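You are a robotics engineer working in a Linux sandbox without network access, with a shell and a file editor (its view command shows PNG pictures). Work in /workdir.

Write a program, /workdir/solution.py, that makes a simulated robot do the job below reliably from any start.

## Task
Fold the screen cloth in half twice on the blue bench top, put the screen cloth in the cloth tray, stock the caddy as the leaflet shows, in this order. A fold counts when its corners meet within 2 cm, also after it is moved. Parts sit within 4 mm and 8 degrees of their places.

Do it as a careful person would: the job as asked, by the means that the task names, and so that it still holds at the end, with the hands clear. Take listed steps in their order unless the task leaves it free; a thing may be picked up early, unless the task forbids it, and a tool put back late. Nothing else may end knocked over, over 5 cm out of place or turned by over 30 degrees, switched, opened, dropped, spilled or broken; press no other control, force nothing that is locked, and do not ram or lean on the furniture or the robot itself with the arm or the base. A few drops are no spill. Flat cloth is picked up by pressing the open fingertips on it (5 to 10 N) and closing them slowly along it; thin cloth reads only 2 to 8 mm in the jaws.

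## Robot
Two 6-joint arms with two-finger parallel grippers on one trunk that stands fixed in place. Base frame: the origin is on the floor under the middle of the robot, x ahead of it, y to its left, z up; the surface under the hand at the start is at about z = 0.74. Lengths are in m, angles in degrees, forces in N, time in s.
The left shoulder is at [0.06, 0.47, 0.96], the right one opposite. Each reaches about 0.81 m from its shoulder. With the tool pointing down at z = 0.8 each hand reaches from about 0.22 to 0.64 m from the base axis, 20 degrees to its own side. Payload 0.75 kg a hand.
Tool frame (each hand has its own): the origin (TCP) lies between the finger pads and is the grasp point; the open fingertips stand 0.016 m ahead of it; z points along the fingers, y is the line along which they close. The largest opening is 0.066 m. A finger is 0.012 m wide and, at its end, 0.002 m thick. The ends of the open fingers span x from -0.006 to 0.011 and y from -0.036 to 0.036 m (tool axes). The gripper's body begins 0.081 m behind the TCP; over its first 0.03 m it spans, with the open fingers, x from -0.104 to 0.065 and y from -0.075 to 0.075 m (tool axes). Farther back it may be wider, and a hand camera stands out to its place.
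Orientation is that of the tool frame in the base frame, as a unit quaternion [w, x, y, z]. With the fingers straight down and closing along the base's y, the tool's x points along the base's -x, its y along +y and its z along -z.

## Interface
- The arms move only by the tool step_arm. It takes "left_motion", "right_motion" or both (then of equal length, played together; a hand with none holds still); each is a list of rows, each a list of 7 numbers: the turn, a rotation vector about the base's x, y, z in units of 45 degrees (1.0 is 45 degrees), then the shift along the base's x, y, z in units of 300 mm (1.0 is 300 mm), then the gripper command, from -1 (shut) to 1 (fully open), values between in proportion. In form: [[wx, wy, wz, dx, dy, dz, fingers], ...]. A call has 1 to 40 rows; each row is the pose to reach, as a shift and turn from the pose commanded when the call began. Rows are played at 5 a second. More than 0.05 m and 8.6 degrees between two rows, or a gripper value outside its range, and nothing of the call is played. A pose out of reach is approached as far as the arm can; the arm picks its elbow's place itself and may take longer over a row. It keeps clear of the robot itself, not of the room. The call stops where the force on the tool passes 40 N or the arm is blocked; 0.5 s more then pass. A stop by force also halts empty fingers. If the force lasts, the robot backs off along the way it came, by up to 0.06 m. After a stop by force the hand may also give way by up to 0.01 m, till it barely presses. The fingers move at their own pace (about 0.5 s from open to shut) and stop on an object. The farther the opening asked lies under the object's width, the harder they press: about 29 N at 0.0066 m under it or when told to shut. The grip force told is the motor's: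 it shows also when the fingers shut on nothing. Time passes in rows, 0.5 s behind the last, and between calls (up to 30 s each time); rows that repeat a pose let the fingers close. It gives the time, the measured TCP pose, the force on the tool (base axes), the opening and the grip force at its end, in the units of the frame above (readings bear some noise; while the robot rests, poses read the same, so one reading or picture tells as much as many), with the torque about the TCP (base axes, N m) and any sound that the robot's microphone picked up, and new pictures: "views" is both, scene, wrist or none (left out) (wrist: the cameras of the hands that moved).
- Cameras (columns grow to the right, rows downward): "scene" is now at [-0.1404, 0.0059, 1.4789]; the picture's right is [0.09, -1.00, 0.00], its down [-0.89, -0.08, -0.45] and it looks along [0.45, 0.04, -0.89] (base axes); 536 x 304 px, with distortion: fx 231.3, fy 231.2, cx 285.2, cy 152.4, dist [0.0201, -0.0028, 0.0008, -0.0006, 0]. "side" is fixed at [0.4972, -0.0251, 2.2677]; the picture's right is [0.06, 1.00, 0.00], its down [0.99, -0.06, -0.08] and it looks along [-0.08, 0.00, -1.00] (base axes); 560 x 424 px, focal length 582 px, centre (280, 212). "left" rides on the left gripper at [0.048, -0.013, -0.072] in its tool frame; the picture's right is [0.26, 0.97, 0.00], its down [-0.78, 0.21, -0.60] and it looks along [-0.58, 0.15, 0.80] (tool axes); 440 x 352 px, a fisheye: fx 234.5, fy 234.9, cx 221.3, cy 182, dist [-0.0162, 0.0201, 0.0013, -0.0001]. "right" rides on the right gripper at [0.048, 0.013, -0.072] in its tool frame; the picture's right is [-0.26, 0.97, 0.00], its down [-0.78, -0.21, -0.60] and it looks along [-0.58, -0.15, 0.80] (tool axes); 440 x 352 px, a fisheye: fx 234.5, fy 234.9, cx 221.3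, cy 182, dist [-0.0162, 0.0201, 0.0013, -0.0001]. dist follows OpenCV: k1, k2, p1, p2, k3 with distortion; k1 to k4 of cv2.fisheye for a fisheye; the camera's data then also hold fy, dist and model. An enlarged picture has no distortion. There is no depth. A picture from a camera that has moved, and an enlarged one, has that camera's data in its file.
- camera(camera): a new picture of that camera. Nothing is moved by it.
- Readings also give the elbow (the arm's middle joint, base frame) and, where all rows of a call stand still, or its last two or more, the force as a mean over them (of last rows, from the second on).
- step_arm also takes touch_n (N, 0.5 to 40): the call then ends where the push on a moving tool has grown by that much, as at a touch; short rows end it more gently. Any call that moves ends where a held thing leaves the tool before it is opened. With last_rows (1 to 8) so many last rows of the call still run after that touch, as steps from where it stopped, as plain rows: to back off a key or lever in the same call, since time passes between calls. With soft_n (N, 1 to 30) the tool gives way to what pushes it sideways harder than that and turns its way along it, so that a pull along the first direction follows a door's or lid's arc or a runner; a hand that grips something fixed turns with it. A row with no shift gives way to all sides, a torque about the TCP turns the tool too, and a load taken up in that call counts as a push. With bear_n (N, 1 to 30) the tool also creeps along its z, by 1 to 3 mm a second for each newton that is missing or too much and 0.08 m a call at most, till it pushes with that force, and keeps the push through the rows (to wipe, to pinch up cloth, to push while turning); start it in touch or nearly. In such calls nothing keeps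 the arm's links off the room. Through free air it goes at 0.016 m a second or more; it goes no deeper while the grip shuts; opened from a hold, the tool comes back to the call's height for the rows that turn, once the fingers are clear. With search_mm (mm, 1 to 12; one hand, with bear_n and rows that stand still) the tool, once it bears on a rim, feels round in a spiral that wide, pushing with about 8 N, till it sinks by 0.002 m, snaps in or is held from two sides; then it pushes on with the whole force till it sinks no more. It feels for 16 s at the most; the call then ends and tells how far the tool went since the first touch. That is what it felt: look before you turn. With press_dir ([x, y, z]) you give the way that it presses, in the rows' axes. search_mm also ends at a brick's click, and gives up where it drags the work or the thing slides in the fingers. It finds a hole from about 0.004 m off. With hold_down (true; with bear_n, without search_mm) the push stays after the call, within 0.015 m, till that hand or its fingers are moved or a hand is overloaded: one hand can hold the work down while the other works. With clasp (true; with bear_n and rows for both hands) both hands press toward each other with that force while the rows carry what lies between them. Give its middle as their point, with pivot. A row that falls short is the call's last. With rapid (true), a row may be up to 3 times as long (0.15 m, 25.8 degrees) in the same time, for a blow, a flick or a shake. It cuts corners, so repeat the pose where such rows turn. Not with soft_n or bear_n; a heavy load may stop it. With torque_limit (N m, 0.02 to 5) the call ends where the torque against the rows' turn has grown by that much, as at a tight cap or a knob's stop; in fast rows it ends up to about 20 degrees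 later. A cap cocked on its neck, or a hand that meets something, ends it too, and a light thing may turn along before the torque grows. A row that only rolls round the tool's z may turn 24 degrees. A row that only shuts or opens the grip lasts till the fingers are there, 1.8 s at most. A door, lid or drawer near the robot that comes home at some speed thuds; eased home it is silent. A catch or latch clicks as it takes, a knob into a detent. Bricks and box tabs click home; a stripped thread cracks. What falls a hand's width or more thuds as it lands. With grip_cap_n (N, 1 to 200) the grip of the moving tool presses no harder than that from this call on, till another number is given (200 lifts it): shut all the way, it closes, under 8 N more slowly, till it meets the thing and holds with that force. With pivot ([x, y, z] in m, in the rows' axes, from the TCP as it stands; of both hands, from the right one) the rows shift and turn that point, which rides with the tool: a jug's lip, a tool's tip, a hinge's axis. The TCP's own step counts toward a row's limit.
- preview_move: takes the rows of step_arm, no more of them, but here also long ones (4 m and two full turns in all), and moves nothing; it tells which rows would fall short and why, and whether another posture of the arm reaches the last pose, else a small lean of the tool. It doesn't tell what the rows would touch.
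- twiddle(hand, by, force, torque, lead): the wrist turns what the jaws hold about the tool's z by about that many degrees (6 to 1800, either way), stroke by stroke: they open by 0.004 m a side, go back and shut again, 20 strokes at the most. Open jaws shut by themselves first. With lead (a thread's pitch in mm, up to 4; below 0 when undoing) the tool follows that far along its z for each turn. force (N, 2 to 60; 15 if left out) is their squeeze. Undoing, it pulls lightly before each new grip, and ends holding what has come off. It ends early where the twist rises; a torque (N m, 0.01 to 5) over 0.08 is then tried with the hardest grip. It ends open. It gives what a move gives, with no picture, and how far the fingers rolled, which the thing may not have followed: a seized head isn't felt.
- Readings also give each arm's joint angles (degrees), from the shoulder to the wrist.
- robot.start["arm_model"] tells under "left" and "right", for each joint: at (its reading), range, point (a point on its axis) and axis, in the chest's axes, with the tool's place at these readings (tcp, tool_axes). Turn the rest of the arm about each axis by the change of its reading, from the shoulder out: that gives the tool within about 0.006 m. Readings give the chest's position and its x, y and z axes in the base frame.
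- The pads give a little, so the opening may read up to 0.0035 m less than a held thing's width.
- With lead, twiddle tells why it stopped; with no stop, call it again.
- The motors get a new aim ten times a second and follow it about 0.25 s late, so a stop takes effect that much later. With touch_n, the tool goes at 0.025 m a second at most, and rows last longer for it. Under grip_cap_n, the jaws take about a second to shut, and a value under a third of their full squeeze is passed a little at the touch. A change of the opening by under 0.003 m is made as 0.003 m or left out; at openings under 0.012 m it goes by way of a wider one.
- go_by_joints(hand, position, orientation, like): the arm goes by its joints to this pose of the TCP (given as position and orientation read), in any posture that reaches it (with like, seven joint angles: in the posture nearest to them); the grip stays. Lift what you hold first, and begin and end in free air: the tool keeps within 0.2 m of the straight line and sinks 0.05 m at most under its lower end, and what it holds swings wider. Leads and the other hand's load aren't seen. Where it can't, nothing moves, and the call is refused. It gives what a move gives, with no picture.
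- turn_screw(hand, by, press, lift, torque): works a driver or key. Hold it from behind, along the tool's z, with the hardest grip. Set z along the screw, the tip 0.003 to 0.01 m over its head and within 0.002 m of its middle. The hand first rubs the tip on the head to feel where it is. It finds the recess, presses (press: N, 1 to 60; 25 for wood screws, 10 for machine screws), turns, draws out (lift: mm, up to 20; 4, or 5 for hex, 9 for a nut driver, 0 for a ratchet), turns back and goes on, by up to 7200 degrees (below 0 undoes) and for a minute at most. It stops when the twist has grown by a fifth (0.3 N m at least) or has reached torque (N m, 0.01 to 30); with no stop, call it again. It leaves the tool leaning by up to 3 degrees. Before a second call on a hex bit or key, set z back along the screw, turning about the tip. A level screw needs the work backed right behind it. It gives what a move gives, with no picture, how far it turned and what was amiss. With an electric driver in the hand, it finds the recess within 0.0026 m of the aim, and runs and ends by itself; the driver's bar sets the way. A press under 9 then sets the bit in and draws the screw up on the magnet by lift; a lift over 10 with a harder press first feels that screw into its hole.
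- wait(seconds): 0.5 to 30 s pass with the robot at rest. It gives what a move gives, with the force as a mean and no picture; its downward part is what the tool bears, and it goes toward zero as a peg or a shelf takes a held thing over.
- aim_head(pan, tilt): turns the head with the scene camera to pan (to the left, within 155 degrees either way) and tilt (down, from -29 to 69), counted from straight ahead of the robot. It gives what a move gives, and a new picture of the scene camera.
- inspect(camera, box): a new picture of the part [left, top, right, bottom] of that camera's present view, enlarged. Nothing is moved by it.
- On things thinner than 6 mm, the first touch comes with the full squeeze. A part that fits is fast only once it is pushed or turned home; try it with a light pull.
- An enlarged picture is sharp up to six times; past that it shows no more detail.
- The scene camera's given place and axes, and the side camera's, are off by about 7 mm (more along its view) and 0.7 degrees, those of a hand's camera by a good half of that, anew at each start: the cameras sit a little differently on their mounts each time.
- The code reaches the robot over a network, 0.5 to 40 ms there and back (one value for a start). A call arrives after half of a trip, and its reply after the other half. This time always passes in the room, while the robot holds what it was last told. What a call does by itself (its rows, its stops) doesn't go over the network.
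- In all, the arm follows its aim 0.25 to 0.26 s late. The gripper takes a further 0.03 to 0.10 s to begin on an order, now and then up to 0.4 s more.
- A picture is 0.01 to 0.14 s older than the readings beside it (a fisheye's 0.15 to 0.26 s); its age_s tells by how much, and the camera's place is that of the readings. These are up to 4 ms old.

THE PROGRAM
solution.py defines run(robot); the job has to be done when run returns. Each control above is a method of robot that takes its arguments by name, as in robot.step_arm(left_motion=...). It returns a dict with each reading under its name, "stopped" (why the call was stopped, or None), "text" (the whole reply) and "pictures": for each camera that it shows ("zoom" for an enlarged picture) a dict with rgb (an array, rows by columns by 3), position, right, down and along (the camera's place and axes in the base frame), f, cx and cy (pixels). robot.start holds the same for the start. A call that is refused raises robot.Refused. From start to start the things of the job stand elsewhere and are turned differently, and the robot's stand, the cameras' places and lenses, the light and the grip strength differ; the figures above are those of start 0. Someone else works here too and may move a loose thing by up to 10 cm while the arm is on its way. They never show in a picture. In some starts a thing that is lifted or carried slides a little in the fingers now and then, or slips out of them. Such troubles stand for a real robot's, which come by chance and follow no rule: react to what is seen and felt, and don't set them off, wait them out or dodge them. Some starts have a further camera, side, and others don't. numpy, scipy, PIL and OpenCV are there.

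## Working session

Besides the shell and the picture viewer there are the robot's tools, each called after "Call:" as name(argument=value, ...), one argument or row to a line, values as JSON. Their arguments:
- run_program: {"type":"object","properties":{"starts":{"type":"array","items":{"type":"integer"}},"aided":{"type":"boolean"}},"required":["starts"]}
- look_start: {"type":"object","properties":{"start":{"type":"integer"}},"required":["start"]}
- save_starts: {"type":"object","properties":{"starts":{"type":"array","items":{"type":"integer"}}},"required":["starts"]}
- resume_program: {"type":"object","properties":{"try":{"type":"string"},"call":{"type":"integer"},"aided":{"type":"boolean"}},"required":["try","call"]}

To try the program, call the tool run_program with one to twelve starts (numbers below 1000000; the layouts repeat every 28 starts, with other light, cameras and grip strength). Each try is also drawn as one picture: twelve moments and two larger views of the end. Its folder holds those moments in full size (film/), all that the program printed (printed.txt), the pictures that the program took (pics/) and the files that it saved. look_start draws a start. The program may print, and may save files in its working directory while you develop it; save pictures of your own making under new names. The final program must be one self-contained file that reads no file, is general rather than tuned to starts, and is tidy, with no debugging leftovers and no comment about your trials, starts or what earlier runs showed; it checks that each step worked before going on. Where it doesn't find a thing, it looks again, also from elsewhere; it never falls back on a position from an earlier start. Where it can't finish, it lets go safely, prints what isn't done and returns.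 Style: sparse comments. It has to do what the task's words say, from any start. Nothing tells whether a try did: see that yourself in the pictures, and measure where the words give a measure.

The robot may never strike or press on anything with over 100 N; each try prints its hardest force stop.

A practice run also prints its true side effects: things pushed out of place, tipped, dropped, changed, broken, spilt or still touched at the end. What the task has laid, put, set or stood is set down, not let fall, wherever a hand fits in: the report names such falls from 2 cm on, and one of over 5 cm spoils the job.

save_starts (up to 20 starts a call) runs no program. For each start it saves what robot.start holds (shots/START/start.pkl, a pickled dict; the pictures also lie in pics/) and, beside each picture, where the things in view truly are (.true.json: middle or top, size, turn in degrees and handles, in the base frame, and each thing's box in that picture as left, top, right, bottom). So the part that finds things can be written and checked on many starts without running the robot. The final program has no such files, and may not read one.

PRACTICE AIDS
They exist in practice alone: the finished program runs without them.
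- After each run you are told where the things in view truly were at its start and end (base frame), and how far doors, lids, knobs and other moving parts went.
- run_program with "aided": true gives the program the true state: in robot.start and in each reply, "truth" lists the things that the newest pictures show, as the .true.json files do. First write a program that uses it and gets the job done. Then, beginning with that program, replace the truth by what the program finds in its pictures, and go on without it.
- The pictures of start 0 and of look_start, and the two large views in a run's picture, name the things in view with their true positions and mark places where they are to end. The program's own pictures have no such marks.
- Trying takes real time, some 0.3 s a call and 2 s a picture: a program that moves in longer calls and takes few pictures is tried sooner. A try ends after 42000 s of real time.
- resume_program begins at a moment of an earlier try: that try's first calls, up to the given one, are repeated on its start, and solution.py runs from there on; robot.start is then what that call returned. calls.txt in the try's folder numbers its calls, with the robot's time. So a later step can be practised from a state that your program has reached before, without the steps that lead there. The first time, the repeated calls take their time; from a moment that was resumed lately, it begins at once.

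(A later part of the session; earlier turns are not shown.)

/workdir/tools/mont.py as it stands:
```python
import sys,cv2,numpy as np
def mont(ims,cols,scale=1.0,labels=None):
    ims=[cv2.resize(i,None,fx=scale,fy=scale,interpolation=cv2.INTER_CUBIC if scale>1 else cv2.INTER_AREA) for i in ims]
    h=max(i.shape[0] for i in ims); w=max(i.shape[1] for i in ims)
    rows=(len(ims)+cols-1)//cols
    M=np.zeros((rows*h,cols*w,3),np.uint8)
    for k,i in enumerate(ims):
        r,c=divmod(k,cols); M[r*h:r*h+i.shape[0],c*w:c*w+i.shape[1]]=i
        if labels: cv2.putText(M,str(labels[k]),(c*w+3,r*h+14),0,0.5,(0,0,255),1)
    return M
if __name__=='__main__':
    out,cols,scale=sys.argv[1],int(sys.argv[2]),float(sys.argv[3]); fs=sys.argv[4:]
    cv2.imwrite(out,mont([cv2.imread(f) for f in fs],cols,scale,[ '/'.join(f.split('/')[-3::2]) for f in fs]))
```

Call:
run_program(
  starts=[589,590,591,592,594,595,596,598,606,612],
  aided=true,
)

```text
start 589: the program ran to its end; ended at 192 s after 98 calls; force stops 0; side effects: none; picture: runs/316_start589/film.png
truly, at the start (base frame, m): screen cloth middle [0.454, 0.068, 0.741], its own corners [[0.282, 0.191, 0.741], [0.33, -0.103, 0.741], [0.624, -0.05, 0.742], [0.576, 0.234, 0.741]], 100% lying open; blue bench top top [0.585, 0.025, 0.74], turned -90.0 degrees; cloth tray inside top [0.435, 0.36, 0.744], turned -90.0 degrees; cleaning caddy middle [0.59, -0.249, 0.754], turned -90.0 degrees; solvent bottle middle [0.393, -0.485, 0.793], turned -72.0 degrees; screen spray middle [0.276, -0.143, 0.794], turned -8.0 degrees; finger cot tube middle [0.443, -0.179, 0.775], turned 6.0 degrees; air blower middle [0.414, -0.249, 0.794], turned -133.0 degrees; swab tube middle [0.472, -0.348,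 0.783], turned 159.0 degrees; lens brush middle [0.32, -0.318, 0.78], turned 58.0 degrees; inspection torch middle [0.305, -0.407, 0.782], turned 4.0 degrees; sticker tub middle [0.323, -0.252, 0.769], turned -159.0 degrees; cloth tray middle [0.435, 0.36, 0.752], turned -90.0 degrees
truly, at the end (base frame, m): screen cloth middle [0.454, 0.068, 0.741], its own corners [[0.282, 0.191, 0.741], [0.33, -0.103, 0.741], [0.624, -0.05, 0.742], [0.576, 0.234, 0.741]], 100% lying open; blue bench top top [0.585, 0.025, 0.74], turned -90.0 degrees; cloth tray inside top [0.435, 0.36, 0.744], turned -90.0 degrees; cleaning caddy middle [0.59, -0.249, 0.754], turned -90.0 degrees; solvent bottle middle [0.62, -0.183, 0.802], turned -28.0 degrees; screen spray middle [0.621, -0.226, 0.801], turned -33.0 degrees; finger cot tube middle [0.587, -0.185, 0.782], turned -177.0 degrees; air blower middle [0.414, -0.249, 0.794], turned -133.0 degrees; swab tube middle [0.424, -0.059, 0.754], turned -40.0 degrees; lens brush middle [0.32, -0.318, 0.78], turned 58.0 degrees; inspection torch middle [0.305, -0.407, 0.782], turned 4.0 degrees; sticker tub middle [0.323, -0.252, 0.769], turned -159.0 degrees; cloth tray middle [0.435, 0.36, 0.752], turned -90.0 degrees; red lead middle [0.392, -0.915, 0.742]

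start 590: the program ran to its end; ended at 186 s after 101 calls; force stops 0; side effects: none; picture: runs/316_start590/film.png
truly, at the start (base frame, m): screen cloth middle [0.481, -0.008, 0.741], its own corners [[0.313, 0.12, 0.741], [0.352, -0.175, 0.741], [0.647, -0.131, 0.742], [0.608, 0.155, 0.741]], 100% lying open; blue bench top top [0.585, -0.025, 0.74], turned -90.0 degrees; cloth tray inside top [0.435, 0.31, 0.744], turned -90.0 degrees; cleaning caddy middle [0.577, -0.279, 0.754], turned -90.0 degrees; solvent bottle middle [0.414, -0.362, 0.793], turned -158.0 degrees; screen spray middle [0.302, -0.279, 0.794], turned 130.0 degrees; finger cot tube middle [0.563, -0.492, 0.775], turned -1.0 degrees; air blower middle [0.291, -0.413, 0.794], turned 99.0 degrees; swab tube middle [0.467, -0.485, 0.783], turned -121.0 degrees; lens brush middle [0.429, -0.276, 0.78], turned -69.0 degrees; inspection torch middle [0.362, -0.579, 0.782], turned 43.0 degrees; sticker tub middle [0.374, -0.206, 0.769], turned -63.0 degrees; cloth tray middle [0.435, 0.31, 0.752], turned -90.0 degrees
truly, at the end (base frame, m): screen cloth middle [0.481, -0.008, 0.741], its own corners [[0.313, 0.12, 0.741], [0.352, -0.175, 0.741], [0.647, -0.131, 0.742], [0.608, 0.155, 0.741]], 100% lying open; blue bench top top [0.585, -0.025, 0.74], turned -90.0 degrees; cloth tray inside top [0.435, 0.31, 0.744], turned -90.0 degrees; cleaning caddy middle [0.577, -0.279, 0.754], turned -90.0 degrees; solvent bottle middle [0.561, -0.189, 0.787], turned -88.0 degrees; screen spray middle [0.607, -0.25, 0.799], turned 117.0 degrees; finger cot tube middle [0.563, -0.492, 0.775], turned -1.0 degrees; air blower middle [0.453, -0.389, 0.794], turned 98.0 degrees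; swab tube middle [0.467, -0.485, 0.783], turned -121.0 degrees; lens brush middle [0.429, -0.276, 0.78], turned -69.0 degrees; inspection torch middle [0.362, -0.579, 0.782], turned 43.0 degrees; sticker tub middle [0.535, -0.355, 0.797], turned -87.0 degrees; cloth tray middle [0.435, 0.31, 0.752], turned -90.0 degrees

start 591: the program ran to its end; ended at 183 s after 95 calls; force stops 0; side effects: none; picture: runs/316_start591/film.png
truly, at the start (base frame, m): screen cloth middle [0.457, 0.018, 0.741], its own corners [[0.303, 0.163, 0.741], [0.311, -0.135, 0.741], [0.61, -0.122, 0.742], [0.6, 0.167, 0.741]], 100% lying open; blue bench top top [0.585, -0.025, 0.74], turned -90.0 degrees; cloth tray inside top [0.435, 0.31, 0.744], turned -90.0 degrees; cleaning caddy middle [0.546, -0.325, 0.754], turned -91.0 degrees; solvent bottle middle [0.39, -0.497, 0.793], turned -140.0 degrees; screen spray middle [0.364, -0.224, 0.794], turned -172.0 degrees; finger cot tube middle [0.261, -0.328, 0.775], turned -76.0 degrees; air blower middle [0.297, -0.207, 0.794], turned 120.0 degrees; swab tube middle [0.429, -0.283, 0.783], turned -7.0 degrees; lens brush middle [0.446, -0.42, 0.78], turned -14.0 degrees; inspection torch middle [0.323, -0.293, 0.782], turned -31.0 degrees; sticker tub middle [0.348, -0.408, 0.769], turned 25.0 degrees; cloth tray middle [0.435, 0.31, 0.752], turned -90.0 degrees
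truly, at the end (base frame, m): screen cloth middle [0.457, 0.018, 0.741], its own corners [[0.303, 0.163, 0.741], [0.311, -0.135, 0.741], [0.61, -0.122, 0.742], [0.6, 0.167, 0.741]], 100% lying open; blue bench top top [0.585, -0.025, 0.74], turned -90.0 degrees; cloth tray inside top [0.435, 0.31, 0.744], turned -90.0 degrees; cleaning caddy middle [0.546, -0.325, 0.754], turned -91.0 degrees; solvent bottle middle [0.507, -0.038, 0.759], turned -48.0 degrees; screen spray middle [0.577, -0.297, 0.799], turned 168.0 degrees; finger cot tube middle [0.335, -0.334, 0.775], turned -72.0 degrees; air blower middle [0.297, -0.207, 0.794], turned 120.0 degrees; swab tube middle [0.429, -0.283, 0.783], turned -7.0 degrees; lens brush middle [0.446, -0.42, 0.78], turned -14.0 degrees; inspection torch middle [0.417, -0.322, 0.782], turned -39.0 degrees; sticker tub middle [0.348, -0.408, 0.769], turned 25.0 degrees; cloth tray middle [0.435, 0.31, 0.752], turned -90.0 degrees

start 592: the program ran to its end; ended at 192 s after 103 calls; force stops 0; side effects: none; picture: runs/316_start592/film.png
truly, at the start (base frame, m): screen cloth middle [0.408, 0.162, 0.741], its own corners [[0.249, 0.301, 0.741], [0.268, 0.004, 0.741], [0.566, 0.028, 0.742], [0.545, 0.316, 0.741]], 100% lying open; blue bench top top [0.535, 0.125, 0.74], turned -90.0 degrees; cloth tray inside top [0.385, 0.46, 0.744], turned -90.0 degrees; cleaning caddy middle [0.465, -0.237, 0.754], turned -92.0 degrees; solvent bottle middle [0.212, -0.112, 0.793], turned -21.0 degrees; screen spray middle [0.48, -0.032, 0.794], turned -90.0 degrees; finger cot tube middle [0.293, -0.414, 0.775], turned 147.0 degrees; air blower middle [0.338, -0.203, 0.794], turned -84.0 degrees;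 swab tube middle [0.289, -0.329, 0.783], turned 60.0 degrees; lens brush middle [0.314, -0.14, 0.78], turned -93.0 degrees; inspection torch middle [0.256, -0.038, 0.782], turned 156.0 degrees; sticker tub middle [0.225, -0.371, 0.769], turned -43.0 degrees; cloth tray middle [0.385, 0.46, 0.752], turned -90.0 degrees; leaflet middle [0.702, -0.089, 0.873], turned -78.0 degrees
truly, at the end (base frame, m): screen cloth middle [0.408, 0.162, 0.741], its own corners [[0.249, 0.301, 0.741], [0.268, 0.004, 0.741], [0.566, 0.028, 0.742], [0.545, 0.316, 0.741]], 100% lying open; blue bench top top [0.535, 0.125, 0.74], turned -90.0 degrees; cloth tray inside top [0.385, 0.46, 0.744], turned -90.0 degrees; cleaning caddy middle [0.465, -0.237, 0.754], turned -92.0 degrees; solvent bottle middle [0.435, -0.144, 0.821], turned 64.0 degrees; screen spray middle [0.497, -0.208, 0.799], turned -105.0 degrees; finger cot tube middle [0.293, -0.414, 0.775], turned 147.0 degrees; air blower middle [0.338, -0.203, 0.794], turned -84.0 degrees; swab tube middle [0.289, -0.329, 0.783], turned 60.0 degrees; lens brush middle [0.372, -0.172, 0.78], turned -91.0 degrees; inspection torch middle [0.256, -0.038, 0.782], turned 156.0 degrees; sticker tub middle [0.407, -0.33, 0.797], turned -24.0 degrees; cloth tray middle [0.385, 0.46, 0.752], turned -90.0 degrees; red lead middle [0.342, -0.815, 0.742]; red power plug middle [0.49, -0.78, 0.745], turned -90.0 degrees; red usb plug middle [0.488, -0.85, 0.744], turned -90.0 degrees

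start 594: the program ran to its end; ended at 185 s after 99 calls; force stops 0; side effects: none; picture: runs/316_start594/film.png
truly, at the start (base frame, m): screen cloth middle [0.444, 0.119, 0.741], its own corners [[0.29, 0.264, 0.741], [0.299, -0.034, 0.741], [0.597, -0.02, 0.742], [0.587, 0.268, 0.741]], 100% lying open; blue bench top top [0.585, 0.075, 0.74], turned -90.0 degrees; cloth tray inside top [0.435, 0.41, 0.744], turned -90.0 degrees; cleaning caddy middle [0.524, -0.254, 0.754], turned -99.0 degrees; solvent bottle middle [0.371, -0.22, 0.793], turned -8.0 degrees; screen spray middle [0.424, -0.088, 0.794], turned -69.0 degrees; finger cot tube middle [0.331, -0.1, 0.775], turned 79.0 degrees; air blower middle [0.31, -0.399, 0.794], turned 13.0 degrees; swab tube middle [0.398, -0.156, 0.783], turned -130.0 degrees; lens brush middle [0.26, -0.294, 0.78], turned 160.0 degrees; inspection torch middle [0.283, -0.069, 0.782], turned -93.0 degrees; sticker tub middle [0.288, -0.167, 0.769], turned 164.0 degrees; cloth tray middle [0.435, 0.41, 0.752], turned -90.0 degrees
truly, at the end (base frame, m): screen cloth middle [0.444, 0.119, 0.741], its own corners [[0.29, 0.264, 0.741], [0.299, -0.034, 0.741], [0.597, -0.02, 0.742], [0.587, 0.268, 0.741]], 100% lying open; blue bench top top [0.585, 0.075, 0.74], turned -90.0 degrees; cloth tray inside top [0.435, 0.41, 0.744], turned -90.0 degrees; cleaning caddy middle [0.524, -0.254, 0.754], turned -99.0 degrees; solvent bottle middle [0.649, -0.085, 0.759], turned 16.0 degrees; screen spray middle [0.559, -0.231, 0.799], turned -90.0 degrees; finger cot tube middle [0.331, -0.1, 0.775], turned 79.0 degrees; air blower middle [0.468, -0.455, 0.761], turned -4.0 degrees; swab tube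 middle [0.457, -0.158, 0.783], turned -134.0 degrees; lens brush middle [0.26, -0.294, 0.78], turned 160.0 degrees; inspection torch middle [0.283, -0.069, 0.782], turned -93.0 degrees; sticker tub middle [0.288, -0.167, 0.769], turned 164.0 degrees; cloth tray middle [0.435, 0.41, 0.752], turned -90.0 degrees; red lead middle [0.392, -0.865, 0.742]; red power plug middle [0.54, -0.83, 0.745], turned -90.0 degrees

start 595: the program ran to its end; ended at 182 s after 98 calls; force stops 0; side effects: none; picture: runs/316_start595/film.png
truly, at the start (base frame, m): screen cloth middle [0.418, 0.014, 0.741], its own corners [[0.25, 0.142, 0.741], [0.289, -0.153, 0.741], [0.584, -0.109, 0.742], [0.545, 0.177, 0.741]], 100% lying open; blue bench top top [0.535, -0.025, 0.74], turned -90.0 degrees; cloth tray inside top [0.385, 0.31, 0.744], turned -90.0 degrees; cleaning caddy middle [0.491, -0.402, 0.754], turned -100.0 degrees; solvent bottle middle [0.251, -0.336, 0.793], turned -157.0 degrees; screen spray middle [0.341, -0.402, 0.794], turned 72.0 degrees; finger cot tube middle [0.331, -0.223, 0.775], turned -139.0 degrees; air blower middle [0.351, -0.326, 0.794], turned -103.0 degrees; swab tube middle [0.206, -0.4, 0.783], turned 161.0 degrees; lens brush middle [0.498, -0.223, 0.78], turned -71.0 degrees; inspection torch middle [0.243, -0.488, 0.782], turned -122.0 degrees; sticker tub middle [0.27, -0.187, 0.769], turned 3.0 degrees; cloth tray middle [0.385, 0.31, 0.752], turned -90.0 degrees; leaflet middle [0.755, -0.314, 0.873], turned -88.0 degrees
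truly, at the end (base frame, m): screen cloth middle [0.418, 0.014, 0.741], its own corners [[0.25, 0.142, 0.741], [0.289, -0.153, 0.741], [0.584, -0.109, 0.742], [0.545, 0.177, 0.741]], 100% lying open; blue bench top top [0.535, -0.025, 0.74], turned -90.0 degrees; cloth tray inside top [0.385, 0.31, 0.744], turned -90.0 degrees; cleaning caddy middle [0.491, -0.402, 0.754], turned -100.0 degrees; solvent bottle middle [0.485, -0.303, 0.787], turned -98.0 degrees; screen spray middle [0.526, -0.379, 0.799], turned 69.0 degrees; finger cot tube middle [0.405, -0.306, 0.775], turned -138.0 degrees; air blower middle [0.397, -0.379, 0.794], turned -111.0 degrees; swab tube middle [0.206, -0.4, 0.783], turned 161.0 degrees; lens brush middle [0.498, -0.223, 0.78], turned -71.0 degrees; inspection torch middle [0.243, -0.488, 0.782], turned -122.0 degrees; sticker tub middle [0.27, -0.187, 0.769], turned 3.0 degrees; cloth tray middle [0.385, 0.31, 0.752], turned -90.0 degrees

start 596: the program ran to its end; ended at 188 s after 102 calls; force stops 0; side effects: none; picture: runs/316_start596/film.png
truly, at the start (base frame, m): screen cloth middle [0.482, 0.098, 0.741], its own corners [[0.336, 0.251, 0.741], [0.329, -0.047, 0.741], [0.627, -0.049, 0.742], [0.632, 0.239, 0.741]], 99% lying open; blue bench top top [0.585, 0.075, 0.74], turned -90.0 degrees; cloth tray inside top [0.435, 0.41, 0.744], turned -90.0 degrees; cleaning caddy middle [0.576, -0.251, 0.754], turned -91.0 degrees; solvent bottle middle [0.423, -0.086, 0.793], turned 175.0 degrees; screen spray middle [0.421, -0.44, 0.794], turned -120.0 degrees; finger cot tube middle [0.366, -0.113, 0.775], turned -19.0 degrees; air blower middle [0.34, -0.398, 0.794], turned -88.0 degrees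; swab tube middle [0.439, -0.245, 0.783], turned -105.0 degrees; lens brush middle [0.369, -0.183, 0.78], turned 39.0 degrees; inspection torch middle [0.273, -0.37, 0.782], turned 85.0 degrees; sticker tub middle [0.299, -0.183, 0.769], turned -180.0 degrees
truly, at the end (base frame, m): screen cloth middle [0.482, 0.098, 0.741], its own corners [[0.336, 0.251, 0.741], [0.329, -0.047, 0.741], [0.627, -0.049, 0.742], [0.632, 0.239, 0.741]], 99% lying open; blue bench top top [0.585, 0.075, 0.74], turned -90.0 degrees; cloth tray inside top [0.435, 0.41, 0.744], turned -90.0 degrees; cleaning caddy middle [0.576, -0.251, 0.754], turned -91.0 degrees; solvent bottle middle [0.652, -0.169, 0.786], turned 82.0 degrees; screen spray middle [0.606, -0.223, 0.799], turned -100.0 degrees; finger cot tube middle [0.593, -0.267, 0.803], turned -10.0 degrees; air blower middle [0.34, -0.398, 0.794], turned -88.0 degrees; swab tube middle [0.439, -0.245, 0.783], turned -105.0 degrees; lens brush middle [0.369, -0.183, 0.78], turned 39.0 degrees; inspection torch middle [0.273, -0.37, 0.782], turned 85.0 degrees; sticker tub middle [0.468, -0.333, 0.758], turned -173.0 degrees; cloth tray middle [0.435, 0.41, 0.752], turned -90.0 degrees; red lead middle [0.392, -0.865, 0.742]; red power plug middle [0.54, -0.83, 0.745], turned -90.0 degrees

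start 598: the program ran to its end; ended at 187 s after 99 calls; force stops 0; side effects: none; picture: runs/316_start598/film.png
truly, at the start (base frame, m): screen cloth middle [0.427, 0.119, 0.741], its own corners [[0.254, 0.241, 0.741], [0.304, -0.053, 0.741], [0.598, 0.002, 0.742], [0.548, 0.286, 0.741]], 100% lying open; blue bench top top [0.585, 0.075, 0.74], turned -90.0 degrees; cloth tray inside top [0.435, 0.41, 0.744], turned -90.0 degrees; cleaning caddy middle [0.546, -0.3, 0.754], turned 111.0 degrees; solvent bottle middle [0.306, -0.212, 0.793], turned 126.0 degrees; screen spray middle [0.442, -0.128, 0.794], turned 157.0 degrees; finger cot tube middle [0.386, -0.201, 0.775], turned 99.0 degrees; air blower middle [0.305, -0.398, 0.794], turned 1.0 degrees; swab tube middle [0.361, -0.3, 0.783], turned -80.0 degrees; lens brush middle [0.324, -0.114, 0.78], turned -101.0 degrees; inspection torch middle [0.319, -0.469, 0.782], turned -78.0 degrees; sticker tub middle [0.269, -0.044, 0.769], turned -130.0 degrees
truly, at the end (base frame, m): screen cloth middle [0.427, 0.119, 0.741], its own corners [[0.254, 0.241, 0.741], [0.304, -0.053, 0.741], [0.598, 0.002, 0.742], [0.548, 0.286, 0.741]], 100% lying open; blue bench top top [0.585, 0.075, 0.74], turned -90.0 degrees; cloth tray inside top [0.435, 0.41, 0.744], turned -90.0 degrees; cleaning caddy middle [0.546, -0.3, 0.754], turned 111.0 degrees; solvent bottle middle [0.552, -0.385, 0.801], turned 49.0 degrees; screen spray middle [0.528, -0.338, 0.799], turned 131.0 degrees; finger cot tube middle [0.386, -0.201, 0.775], turned 99.0 degrees; air blower middle [0.305, -0.398, 0.794], turned 1.0 degrees; swab tube middle [0.361, -0.3, 0.783], turned -80.0 degrees; lens brush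 middle [0.415, -0.182, 0.78], turned -113.0 degrees; inspection torch middle [0.462, -0.352, 0.782], turned -65.0 degrees; sticker tub middle [0.269, -0.044, 0.769], turned -130.0 degrees; cloth tray middle [0.435, 0.41, 0.752], turned -90.0 degrees; red lead middle [0.392, -0.865, 0.742]; red power plug middle [0.54, -0.83, 0.745], turned -90.0 degrees

start 606: the program ran to its end; ended at 195 s after 102 calls; force stops 0; side effects: none; picture: runs/316_start606/film.png
truly, at the start (base frame, m): screen cloth middle [0.49, 0.107, 0.741], its own corners [[0.336, 0.251, 0.741], [0.345, -0.047, 0.741], [0.644, -0.032, 0.742], [0.632, 0.256, 0.741]], 100% lying open; blue bench top top [0.585, 0.075, 0.74], turned -90.0 degrees; cloth tray inside top [0.435, 0.41, 0.744], turned -90.0 degrees; cleaning caddy middle [0.569, -0.259, 0.754], turned -99.0 degrees; solvent bottle middle [0.334, -0.463, 0.793], turned -127.0 degrees; screen spray middle [0.4, -0.434, 0.794], turned -120.0 degrees; finger cot tube middle [0.354, -0.286, 0.775], turned -148.0 degrees; air blower middle [0.296, -0.357, 0.794], turned 49.0 degrees; swab tube middle [0.342, -0.114, 0.783], turned -29.0 degrees; lens brush middle [0.455, -0.205, 0.78], turned 36.0 degrees; inspection torch middle [0.454, -0.121, 0.782], turned -91.0 degrees; sticker tub middle [0.39, -0.174, 0.769], turned -39.0 degrees; cloth tray middle [0.435, 0.41, 0.752], turned -90.0 degrees
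truly, at the end (base frame, m): screen cloth middle [0.49, 0.107, 0.741], its own corners [[0.336, 0.251, 0.741], [0.345, -0.047, 0.741], [0.644, -0.032, 0.742], [0.632, 0.256, 0.741]], 100% lying open; blue bench top top [0.585, 0.075, 0.74], turned -90.0 degrees; cloth tray inside top [0.435, 0.41, 0.744], turned -90.0 degrees; cleaning caddy middle [0.569, -0.259, 0.754], turned -99.0 degrees; solvent bottle middle [0.609, -0.199, 0.803], turned 143.0 degrees; screen spray middle [0.604, -0.241, 0.8], turned -106.0 degrees; finger cot tube middle [0.354, -0.286, 0.775], turned -148.0 degrees; air blower middle [0.367, -0.356, 0.794], turned 46.0 degrees; swab tube middle [0.342, -0.114, 0.783], turned -29.0 degrees; lens brush middle [0.455, -0.205, 0.78], turned 36.0 degrees; inspection torch middle [0.454, -0.121, 0.782], turned -91.0 degrees; sticker tub middle [0.483, -0.288, 0.769], turned -51.0 degrees; cloth tray middle [0.435, 0.41, 0.752], turned -90.0 degrees; red lead middle [0.392, -0.865, 0.742]; red power plug middle [0.54, -0.83, 0.745], turned -90.0 degrees

start 612: the program ran to its end; ended at 180 s after 97 calls; force stops 0; side effects: none; picture: runs/316_start612/film.png
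truly, at the start (base frame, m): screen cloth middle [0.418, 0.116, 0.741], its own corners [[0.252, 0.246, 0.741], [0.287, -0.049, 0.741], [0.583, -0.01, 0.742], [0.547, 0.277, 0.741]], 100% lying open; blue bench top top [0.585, 0.075, 0.74], turned -90.0 degrees; cloth tray inside top [0.435, 0.41, 0.744], turned -90.0 degrees; cleaning caddy middle [0.517, -0.223, 0.754], turned -94.0 degrees; solvent bottle middle [0.41, -0.301, 0.793], turned -176.0 degrees; screen spray middle [0.412, -0.143, 0.794], turned -85.0 degrees; finger cot tube middle [0.569, -0.433, 0.775], turned 115.0 degrees; air blower middle [0.313, -0.419, 0.794], turned 12.0 degrees; swab tube middle [0.369, -0.078, 0.783], turned -89.0 degrees; lens brush middle [0.303, -0.341, 0.78], turned 135.0 degrees; inspection torch middle [0.428, -0.394, 0.782], turned -139.0 degrees; sticker tub middle [0.309, -0.232, 0.769], turned 37.0 degrees; cloth tray middle [0.435, 0.41, 0.752], turned -90.0 degrees
truly, at the end (base frame, m): screen cloth middle [0.418, 0.116, 0.741], its own corners [[0.252, 0.246, 0.741], [0.287, -0.049, 0.741], [0.583, -0.01, 0.742], [0.547, 0.277, 0.741]], 100% lying open; blue bench top top [0.585, 0.075, 0.74], turned -90.0 degrees; cloth tray inside top [0.435, 0.41, 0.744], turned -90.0 degrees; cleaning caddy middle [0.517, -0.223, 0.754], turned -94.0 degrees; solvent bottle middle [0.531, -0.164, 0.821], turned -135.0 degrees; screen spray middle [0.549, -0.197, 0.799], turned -98.0 degrees; finger cot tube middle [0.569, -0.433, 0.775], turned 115.0 degrees; air blower middle [0.347, -0.233, 0.761], turned 159.0 degrees; swab tube middle [0.369, -0.078, 0.783], turned -89.0 degrees; lens brush middle [0.303, -0.341, 0.78], turned 135.0 degrees; inspection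 torch middle [0.43, -0.41, 0.753], turned 171.0 degrees; sticker tub middle [0.305, -0.231, 0.769], turned 36.0 degrees; cloth tray middle [0.435, 0.41, 0.752], turned -90.0 degrees; red lead middle [0.392, -0.865, 0.742]; red power plug middle [0.54, -0.83, 0.745], turned -90.0 degrees
```

```bash
cd /workdir; python3 tools/mont.py /tmp/m.png 3 1.0 runs/315_start608/s_031z.png runs/315_start608/s_036r.png runs/315_start608/s_048z.png runs/315_start606/s_141z.png runs/315_start606/s_146r.png runs/315_start601/s_030z.png; grep -h "FAILED\|STOP" runs/316*/log.txt
```

```text
(no output)
```

View /tmp/m.png

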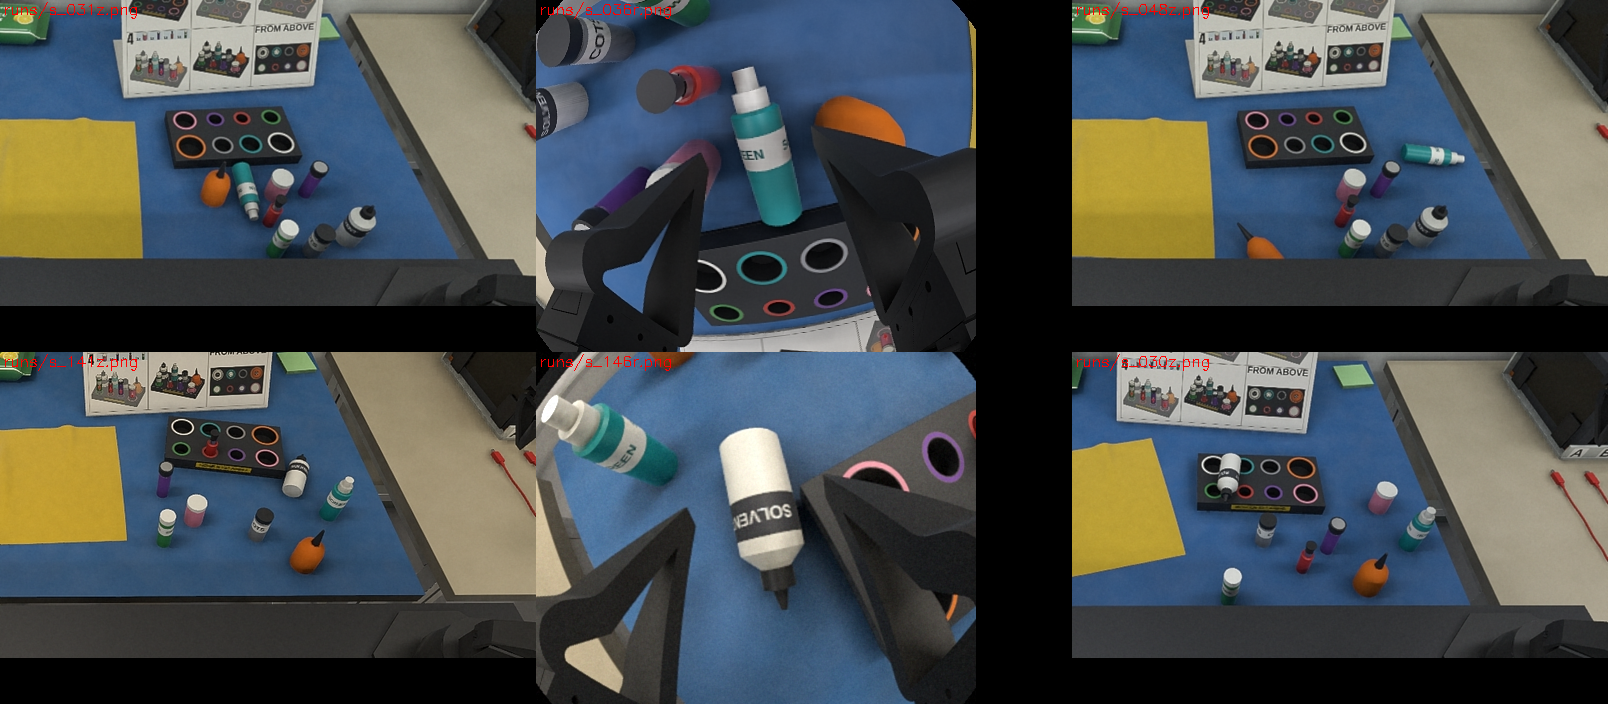

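```bash
cd /workdir && ls && wc -l src/*.py && ls old | tail -20 && diff -r old/312 src | head -600
```

```text
exp
old
pics
runs
shots
sol_209.py
sol_251.py
sol_273.py
sol_283.py
sol_298.py
sol_299.py
sol_312.py
solution.py
src
start0
tools
v
   170 src/a_base.py
   284 src/b_rig.py
    53 src/c_room.py
   119 src/c_see.py
   276 src/c_things.py
   189 src/d_bench.py
   303 src/e_parts.py
   550 src/f_cloth.py
    51 src/g_run.py
  1995 total
312
f_cloth_050.py
f_cloth_069.py
f_cloth_197.py
f_cloth_220.py
f_cloth_237.py
f_cloth_251.py
f_cloth_290.py
f_cloth_292.py
f_cloth_298.py
f_cloth_301.py
src_045
src_074
src_081
diff -r old/312/c_things.py src/c_things.py
129a130,132
>     def fallen(self, foot, axis):
>         return Solid(foot + axis * self.height / 2, foot[2] + self.radius, (self.height, 2 * self.radius), angle=bearing(axis))
> 
171a175,193
> def find_lying(part, views, low, high, caddy):
>     """The likeliest foot and axis of a part that lies on the bench or the caddy, and how sure that is."""
>     def waists(xy):
>         return at(xy, np.where(caddy.distance(at(xy, BENCH)) < 0.005, CADDY_TOP, BENCH) + part.radius)
> 
>     def placed(places):
>         axis = at(toward(places[..., 2]), 0)
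>         return waists(places) - axis * part.height / 3, axis
> 
>     def score(places):
>         return part.evidence(views, *placed(places))
>     spots = waists(block([*low, 0], [*high, 0], 0.006))
>     shown = sum(sample(blur(likeness(view, part.shade), 2), view.pixel(spots)) for view in views)
>     places = (at(spots[np.argsort(-shown)[:1500]], 0)[:, None] + block([0, 0, 0], [0, 0, 345], 15)).reshape(-1, 3)
>     best = places[np.argsort(-score(places))[:5]]
>     place, sure = max((climb(score, place, [0.003, 0.003, 5]) for place in best), key=lambda found: found[1])
>     return placed(place), sure
> 
> 
250a273,276
> 
> 
> def fit_lying(part, view, foot, axis):
>     return fit_part(part, view, foot, axis, np.diag([0.004, 0.004, 0.001]), np.radians(4) * UP, (0.005, 0.0025, 0.0015))[:2]
diff -r old/312/d_bench.py src/d_bench.py
83c83
<     """Where the things were last seen; parts holds the feet of those that stand on the bench."""
---
>     """Where the things were last seen: in parts the feet of those that stand, in lying the feet and axes of fallen ones."""
87c87
<         self.caddy_drawn = False
---
>         self.lying, self.caddy_drawn = {}, False
95c95,96
<         return [TRUNK, caddy_at(self.caddy), tray] + [solid for part, foot in feet for solid in part.solids(foot)]
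---
>         fallen = [part.fallen(*place) for part, place in self.lying.items() if part not in but]
>         return [TRUNK, caddy_at(self.caddy), tray, *fallen] + [solid for part, foot in feet for solid in part.solids(foot)]
108c109
<         """Finds the caddy and the standing parts, from more sides as long as one is missing."""
---
>         """Finds the caddy and the loose parts, from more sides as long as one is missing."""
117,119c118,122
<             self.parts = {part: foot for part, (foot, evidence) in found.items() if evidence > 0.4}
<             note("parts", self, sure, found, views)
<             if sure > 0.1 - 0.008 * len(self.seated) and len(self.parts) == len(wanted):
---
>             fallen = {part: find_lying(part, views, *RIGHT_SIDE, caddy_at(self.caddy)) for part in wanted if found[part][1] < 0.65}
>             self.lying = {part: place for part, (place, evidence) in fallen.items() if evidence > max(0.4, found[part][1] + 0.05)}
>             self.parts = {part: foot for part, (foot, evidence) in found.items() if evidence > 0.4 and part not in self.lying}
>             note("parts", self, sure, found, views, fallen)
>             if sure > 0.1 - 0.008 * len(self.seated) and len(self.parts) + len(self.lying) == len(wanted):
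diff -r old/312/e_parts.py src/e_parts.py
6c6,7
< TILTS, HEADINGS = np.meshgrid(np.arange(-15, 46, 5.0), np.arange(-160, 161, 10.0), indexing="ij")
---
> ASLANT = (0, -40, 0)
> LYING_GRIPS = [(heading, tilt, roll) for heading in (0, 180) for tilt in range(-40, 41, 10) for roll in (0, -10, 10)]
13,18c14,26
< def postures(bench, part, foot, play):
<     """For each tilt, the best pose for holding a standing part, and its merit: its clearance, less tolls."""
<     arm = bench.rig.arms["right"]
<     angles = np.c_[arm.outward(foot) + HEADINGS.ravel(), -TILTS.ravel()]
<     R = Rotation.from_euler("ZY", angles, degrees=True).as_matrix() * [-1, 1, -1]
<     tcp = foot + UP * part.hold - R[..., 0] * PAD_X
---
> def holding_fallen(part, foot, axis, grip):
>     """The pose for holding a lying part, with the fingertips just clear of the ground; a grip's heading counts from its axis."""
>     pose = np.r_[foot + axis * part.hold, bearing(axis) + grip[0], grip[1:]]
>     R = axes(pose)
>     too_deep = 0.003 - part.radius - (hand_points("right", part.opening(0.018)) @ R[2]).min() + PAD_X * R[2, 0]
>     pose[:3] -= R @ [PAD_X, 0, max(0, too_deep) / -R[2, 2]]
>     return pose
> 
> 
> def handiness(bench, part, poses, play):
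>     """The merits of poses for holding a part: their clearance, less tolls."""
>     arm, tcp = bench.rig.arms["right"], poses[:, :3]
>     R = Rotation.from_euler("ZYX", poses[:, 3:] * [1, -1, 1], degrees=True).as_matrix() * [-1, 1, -1]
22c30
<         if solid.distance(at(foot, BENCH)) < 0.16:
---
>         if solid.distance(at(tcp, BENCH)).min() < 0.18:
24c32,33
<     toll = np.zeros(len(R))
---
>     twist = np.abs(wrap(poses[:, 3] - arm.outward(tcp)))
>     toll = 0.001 * np.maximum(twist - 161, 0)
32,33c41,54
<     merit = (room - 2 * toll).reshape(TILTS.shape) - 3e-6 * TILTS ** 2 - 1.2e-7 * HEADINGS ** 2
<     return [holding(part, foot, arm.outward(foot) + HEADINGS[0, k], tilt) for k, tilt in zip(merit.argmax(1), TILTS[:, 0])], merit.max(1)
---
>     return room - 2 * toll - 3e-6 * (poses[:, 4:] ** 2).sum(1) - 1.2e-7 * twist ** 2
> 
> 
> def postures(bench, part, foot, play):
>     """For each tilt, the best pose for holding a standing part, and its merit."""
>     headings = bench.rig.arms["right"].outward(foot) + np.arange(-160, 161, 10)
>     poses = np.array([[holding(part, foot, heading, tilt) for heading in headings] for tilt in range(-15, 46, 5)])
>     merit = handiness(bench, part, poses.reshape(-1, 6), play).reshape(poses.shape[:2])
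>     return poses[np.arange(len(poses)), merit.argmax(1)], merit.max(1)
> 
> 
> def fallen_merits(bench, part, places, grips):
>     poses = [holding_fallen(part, *place, grip) for place in places for grip in grips]
>     return handiness(bench, part, raised(poses, 0.009), 0.018).reshape(len(places), len(grips))
37,38c58,66
<     """Leads the right hand straight up to a height, and along it till it is over a pose."""
<     go(rig, {"right": [raised(pose, max(0, height - pose[2])) for pose in (rig.pose("right"), goal)]}, gaps, rest=2)
---
>     """Leads the right hand straight up to a height, and along it till it is over a pose.
> 
>     Where the wrist passes through straight, it can follow only in short steps.
>     """
>     path = [raised(pose, max(0, height - pose[2])) for pose in (rig.pose("right"), goal)]
>     if not rig.move({"right": path}, gaps, rest=2):
>         if rig.reading["stopped"]:
>             raise Failed("the right arm was stopped on its way")
>         go(rig, {"right": path[1]}, rest=2, pace=0.005)
61c89
<         self.foot = self.axis = self.row = None
---
>         self.foot = self.axis = self.row = self.fallen_grip = None
73a102,106
>         for _ in range(3):
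>             if part in self.bench.lying:
>                 self.pick_fallen()
>                 self.put_away()
>                 self.bench.survey()
103,106c136
<         pose = rig.pose("right")
<         self.foot, self.axis = (foot - pose[:3]) @ axes(pose) * [1, 0, 1], unit(axes(pose)[2] * [1, 0, 1])
<         rig.grip({"right": 0.0}, rows=3, rest=2, grip_cap_n=GRIP)
<         note("gap", rig.gap("right") * 1000, rig.reading["right_grip_force"])
---
>         self.close_on(foot, UP)
108a139,167
>     def pick_fallen(self):
>         """Takes the lying part, if possible aslant from its top, since from that grip it can be stood up."""
>         rig, bench, part = self.rig, self.bench, self.part
>         place = bench.lying[part]
>         merits = fallen_merits(bench, part, [place], LYING_GRIPS)[0] + [0.012 * (grip == ASLANT) for grip in LYING_GRIPS]
>         grip = LYING_GRIPS[merits.argmax()]
>         note("fallen", part.name, grip, merits.max() * 1000)
>         if merits.max() < -0.008:
>             raise Failed(f"the {part.name} lies out of reach")
>         travel(rig, holding_fallen(part, *place, grip), TRAVEL, {"right": part.opening(0.018)})
>         go(rig, {"right": raised(holding_fallen(part, *place, grip), 0.06)}, pace=0.02, rest=2)
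>         view, near = rig.wrist("right"), (place[0] + place[1] * part.height / 3)[:2]
>         place, sure = find_lying(part, [view], near - 0.012, near + 0.012, caddy_at(bench.caddy))
>         note("lies", part.name, float(sure))
>         if sure < 0.35:
>             raise Failed(f"the {part.name} does not stay in its place")
>         place = fit_lying(part, view, *place)
>         pose = holding_fallen(part, *place, grip)
>         go(rig, {"right": [raised(pose, 0.045), pose]}, pace=0.01)
>         self.close_on(*place, grip)
>         del bench.lying[part]
> 
>     def close_on(self, foot, axis, fallen_grip=None):
>         pose = self.rig.pose("right")
>         self.foot, self.axis = (foot - pose[:3]) @ axes(pose) * [1, 0, 1], unit(axis @ axes(pose) * [1, 0, 1])
>         self.fallen_grip = fallen_grip
>         self.rig.grip({"right": 0.0}, rows=3, rest=2, grip_cap_n=GRIP)
>         note("gap", self.rig.gap("right") * 1000, self.rig.reading["right_grip_force"])
> 
196,197c255
<     def set_down(self, spot):
<         pose = self.upright(spot, self.bring(spot)[0])
---
>     def leave(self, pose):
200c258
<         self.foot, self.bench.parts[self.part] = None, spot
---
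>         self.foot = None
202a261,284
>     def set_down(self, spot):
>         self.leave(self.upright(spot, self.bring(spot)[0]))
>         self.bench.parts[self.part] = spot
> 
>     def lay_down(self):
>         """Lays the part where the hand can take it aslant."""
>         bench, part = self.bench, self.part
>         spots = block([0.34, -0.5, BENCH + part.radius], [0.54, 0.02, BENCH + part.radius], 0.04)
>         spots = sorted(spots, key=lambda spot: clearance(spot, bench.solids([part])))[-16:]
>         places = [(spot - axis * part.height / 2, axis) for spot in spots for axis in at(toward(np.arange(0, 360, 20)), 0)]
>         merits = fallen_merits(bench, part, places, [self.fallen_grip, ASLANT]).sum(1)
>         pose = holding_fallen(part, *places[merits.argmax()], self.fallen_grip)
>         note("lay", pose, merits.max() * 1000)
>         travel(self.rig, pose, TRAVEL + 0.01)
>         self.leave(pose)
> 
>     def put_away(self):
>         """Stands the held part on a free spot, or lays it there if the grip does not allow that."""
>         if self.fallen_grip not in (None, ASLANT):
>             return self.lay_down()
>         if self.fallen_grip:
>             self.row = -1
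>         self.set_down(free_spot(self.bench, self.part, self.rig.pose("right")[:3]))
> 
216c298
<                     self.set_down(free_spot(self.bench, self.part, self.rig.pose("right")[:3]))
---
>                     self.put_away()
diff -r old/312/f_cloth.py src/f_cloth.py
395c395
<     ends = np.c_[far[0] - hem - np.array([0, 0.028]), holds[:, 1] + far[1] - near[1]]
---
>     ends = np.c_[far[0] - hem - np.array([0, 0.028]), holds[:, 1] + far[1] - near[1] - 0.002]
```

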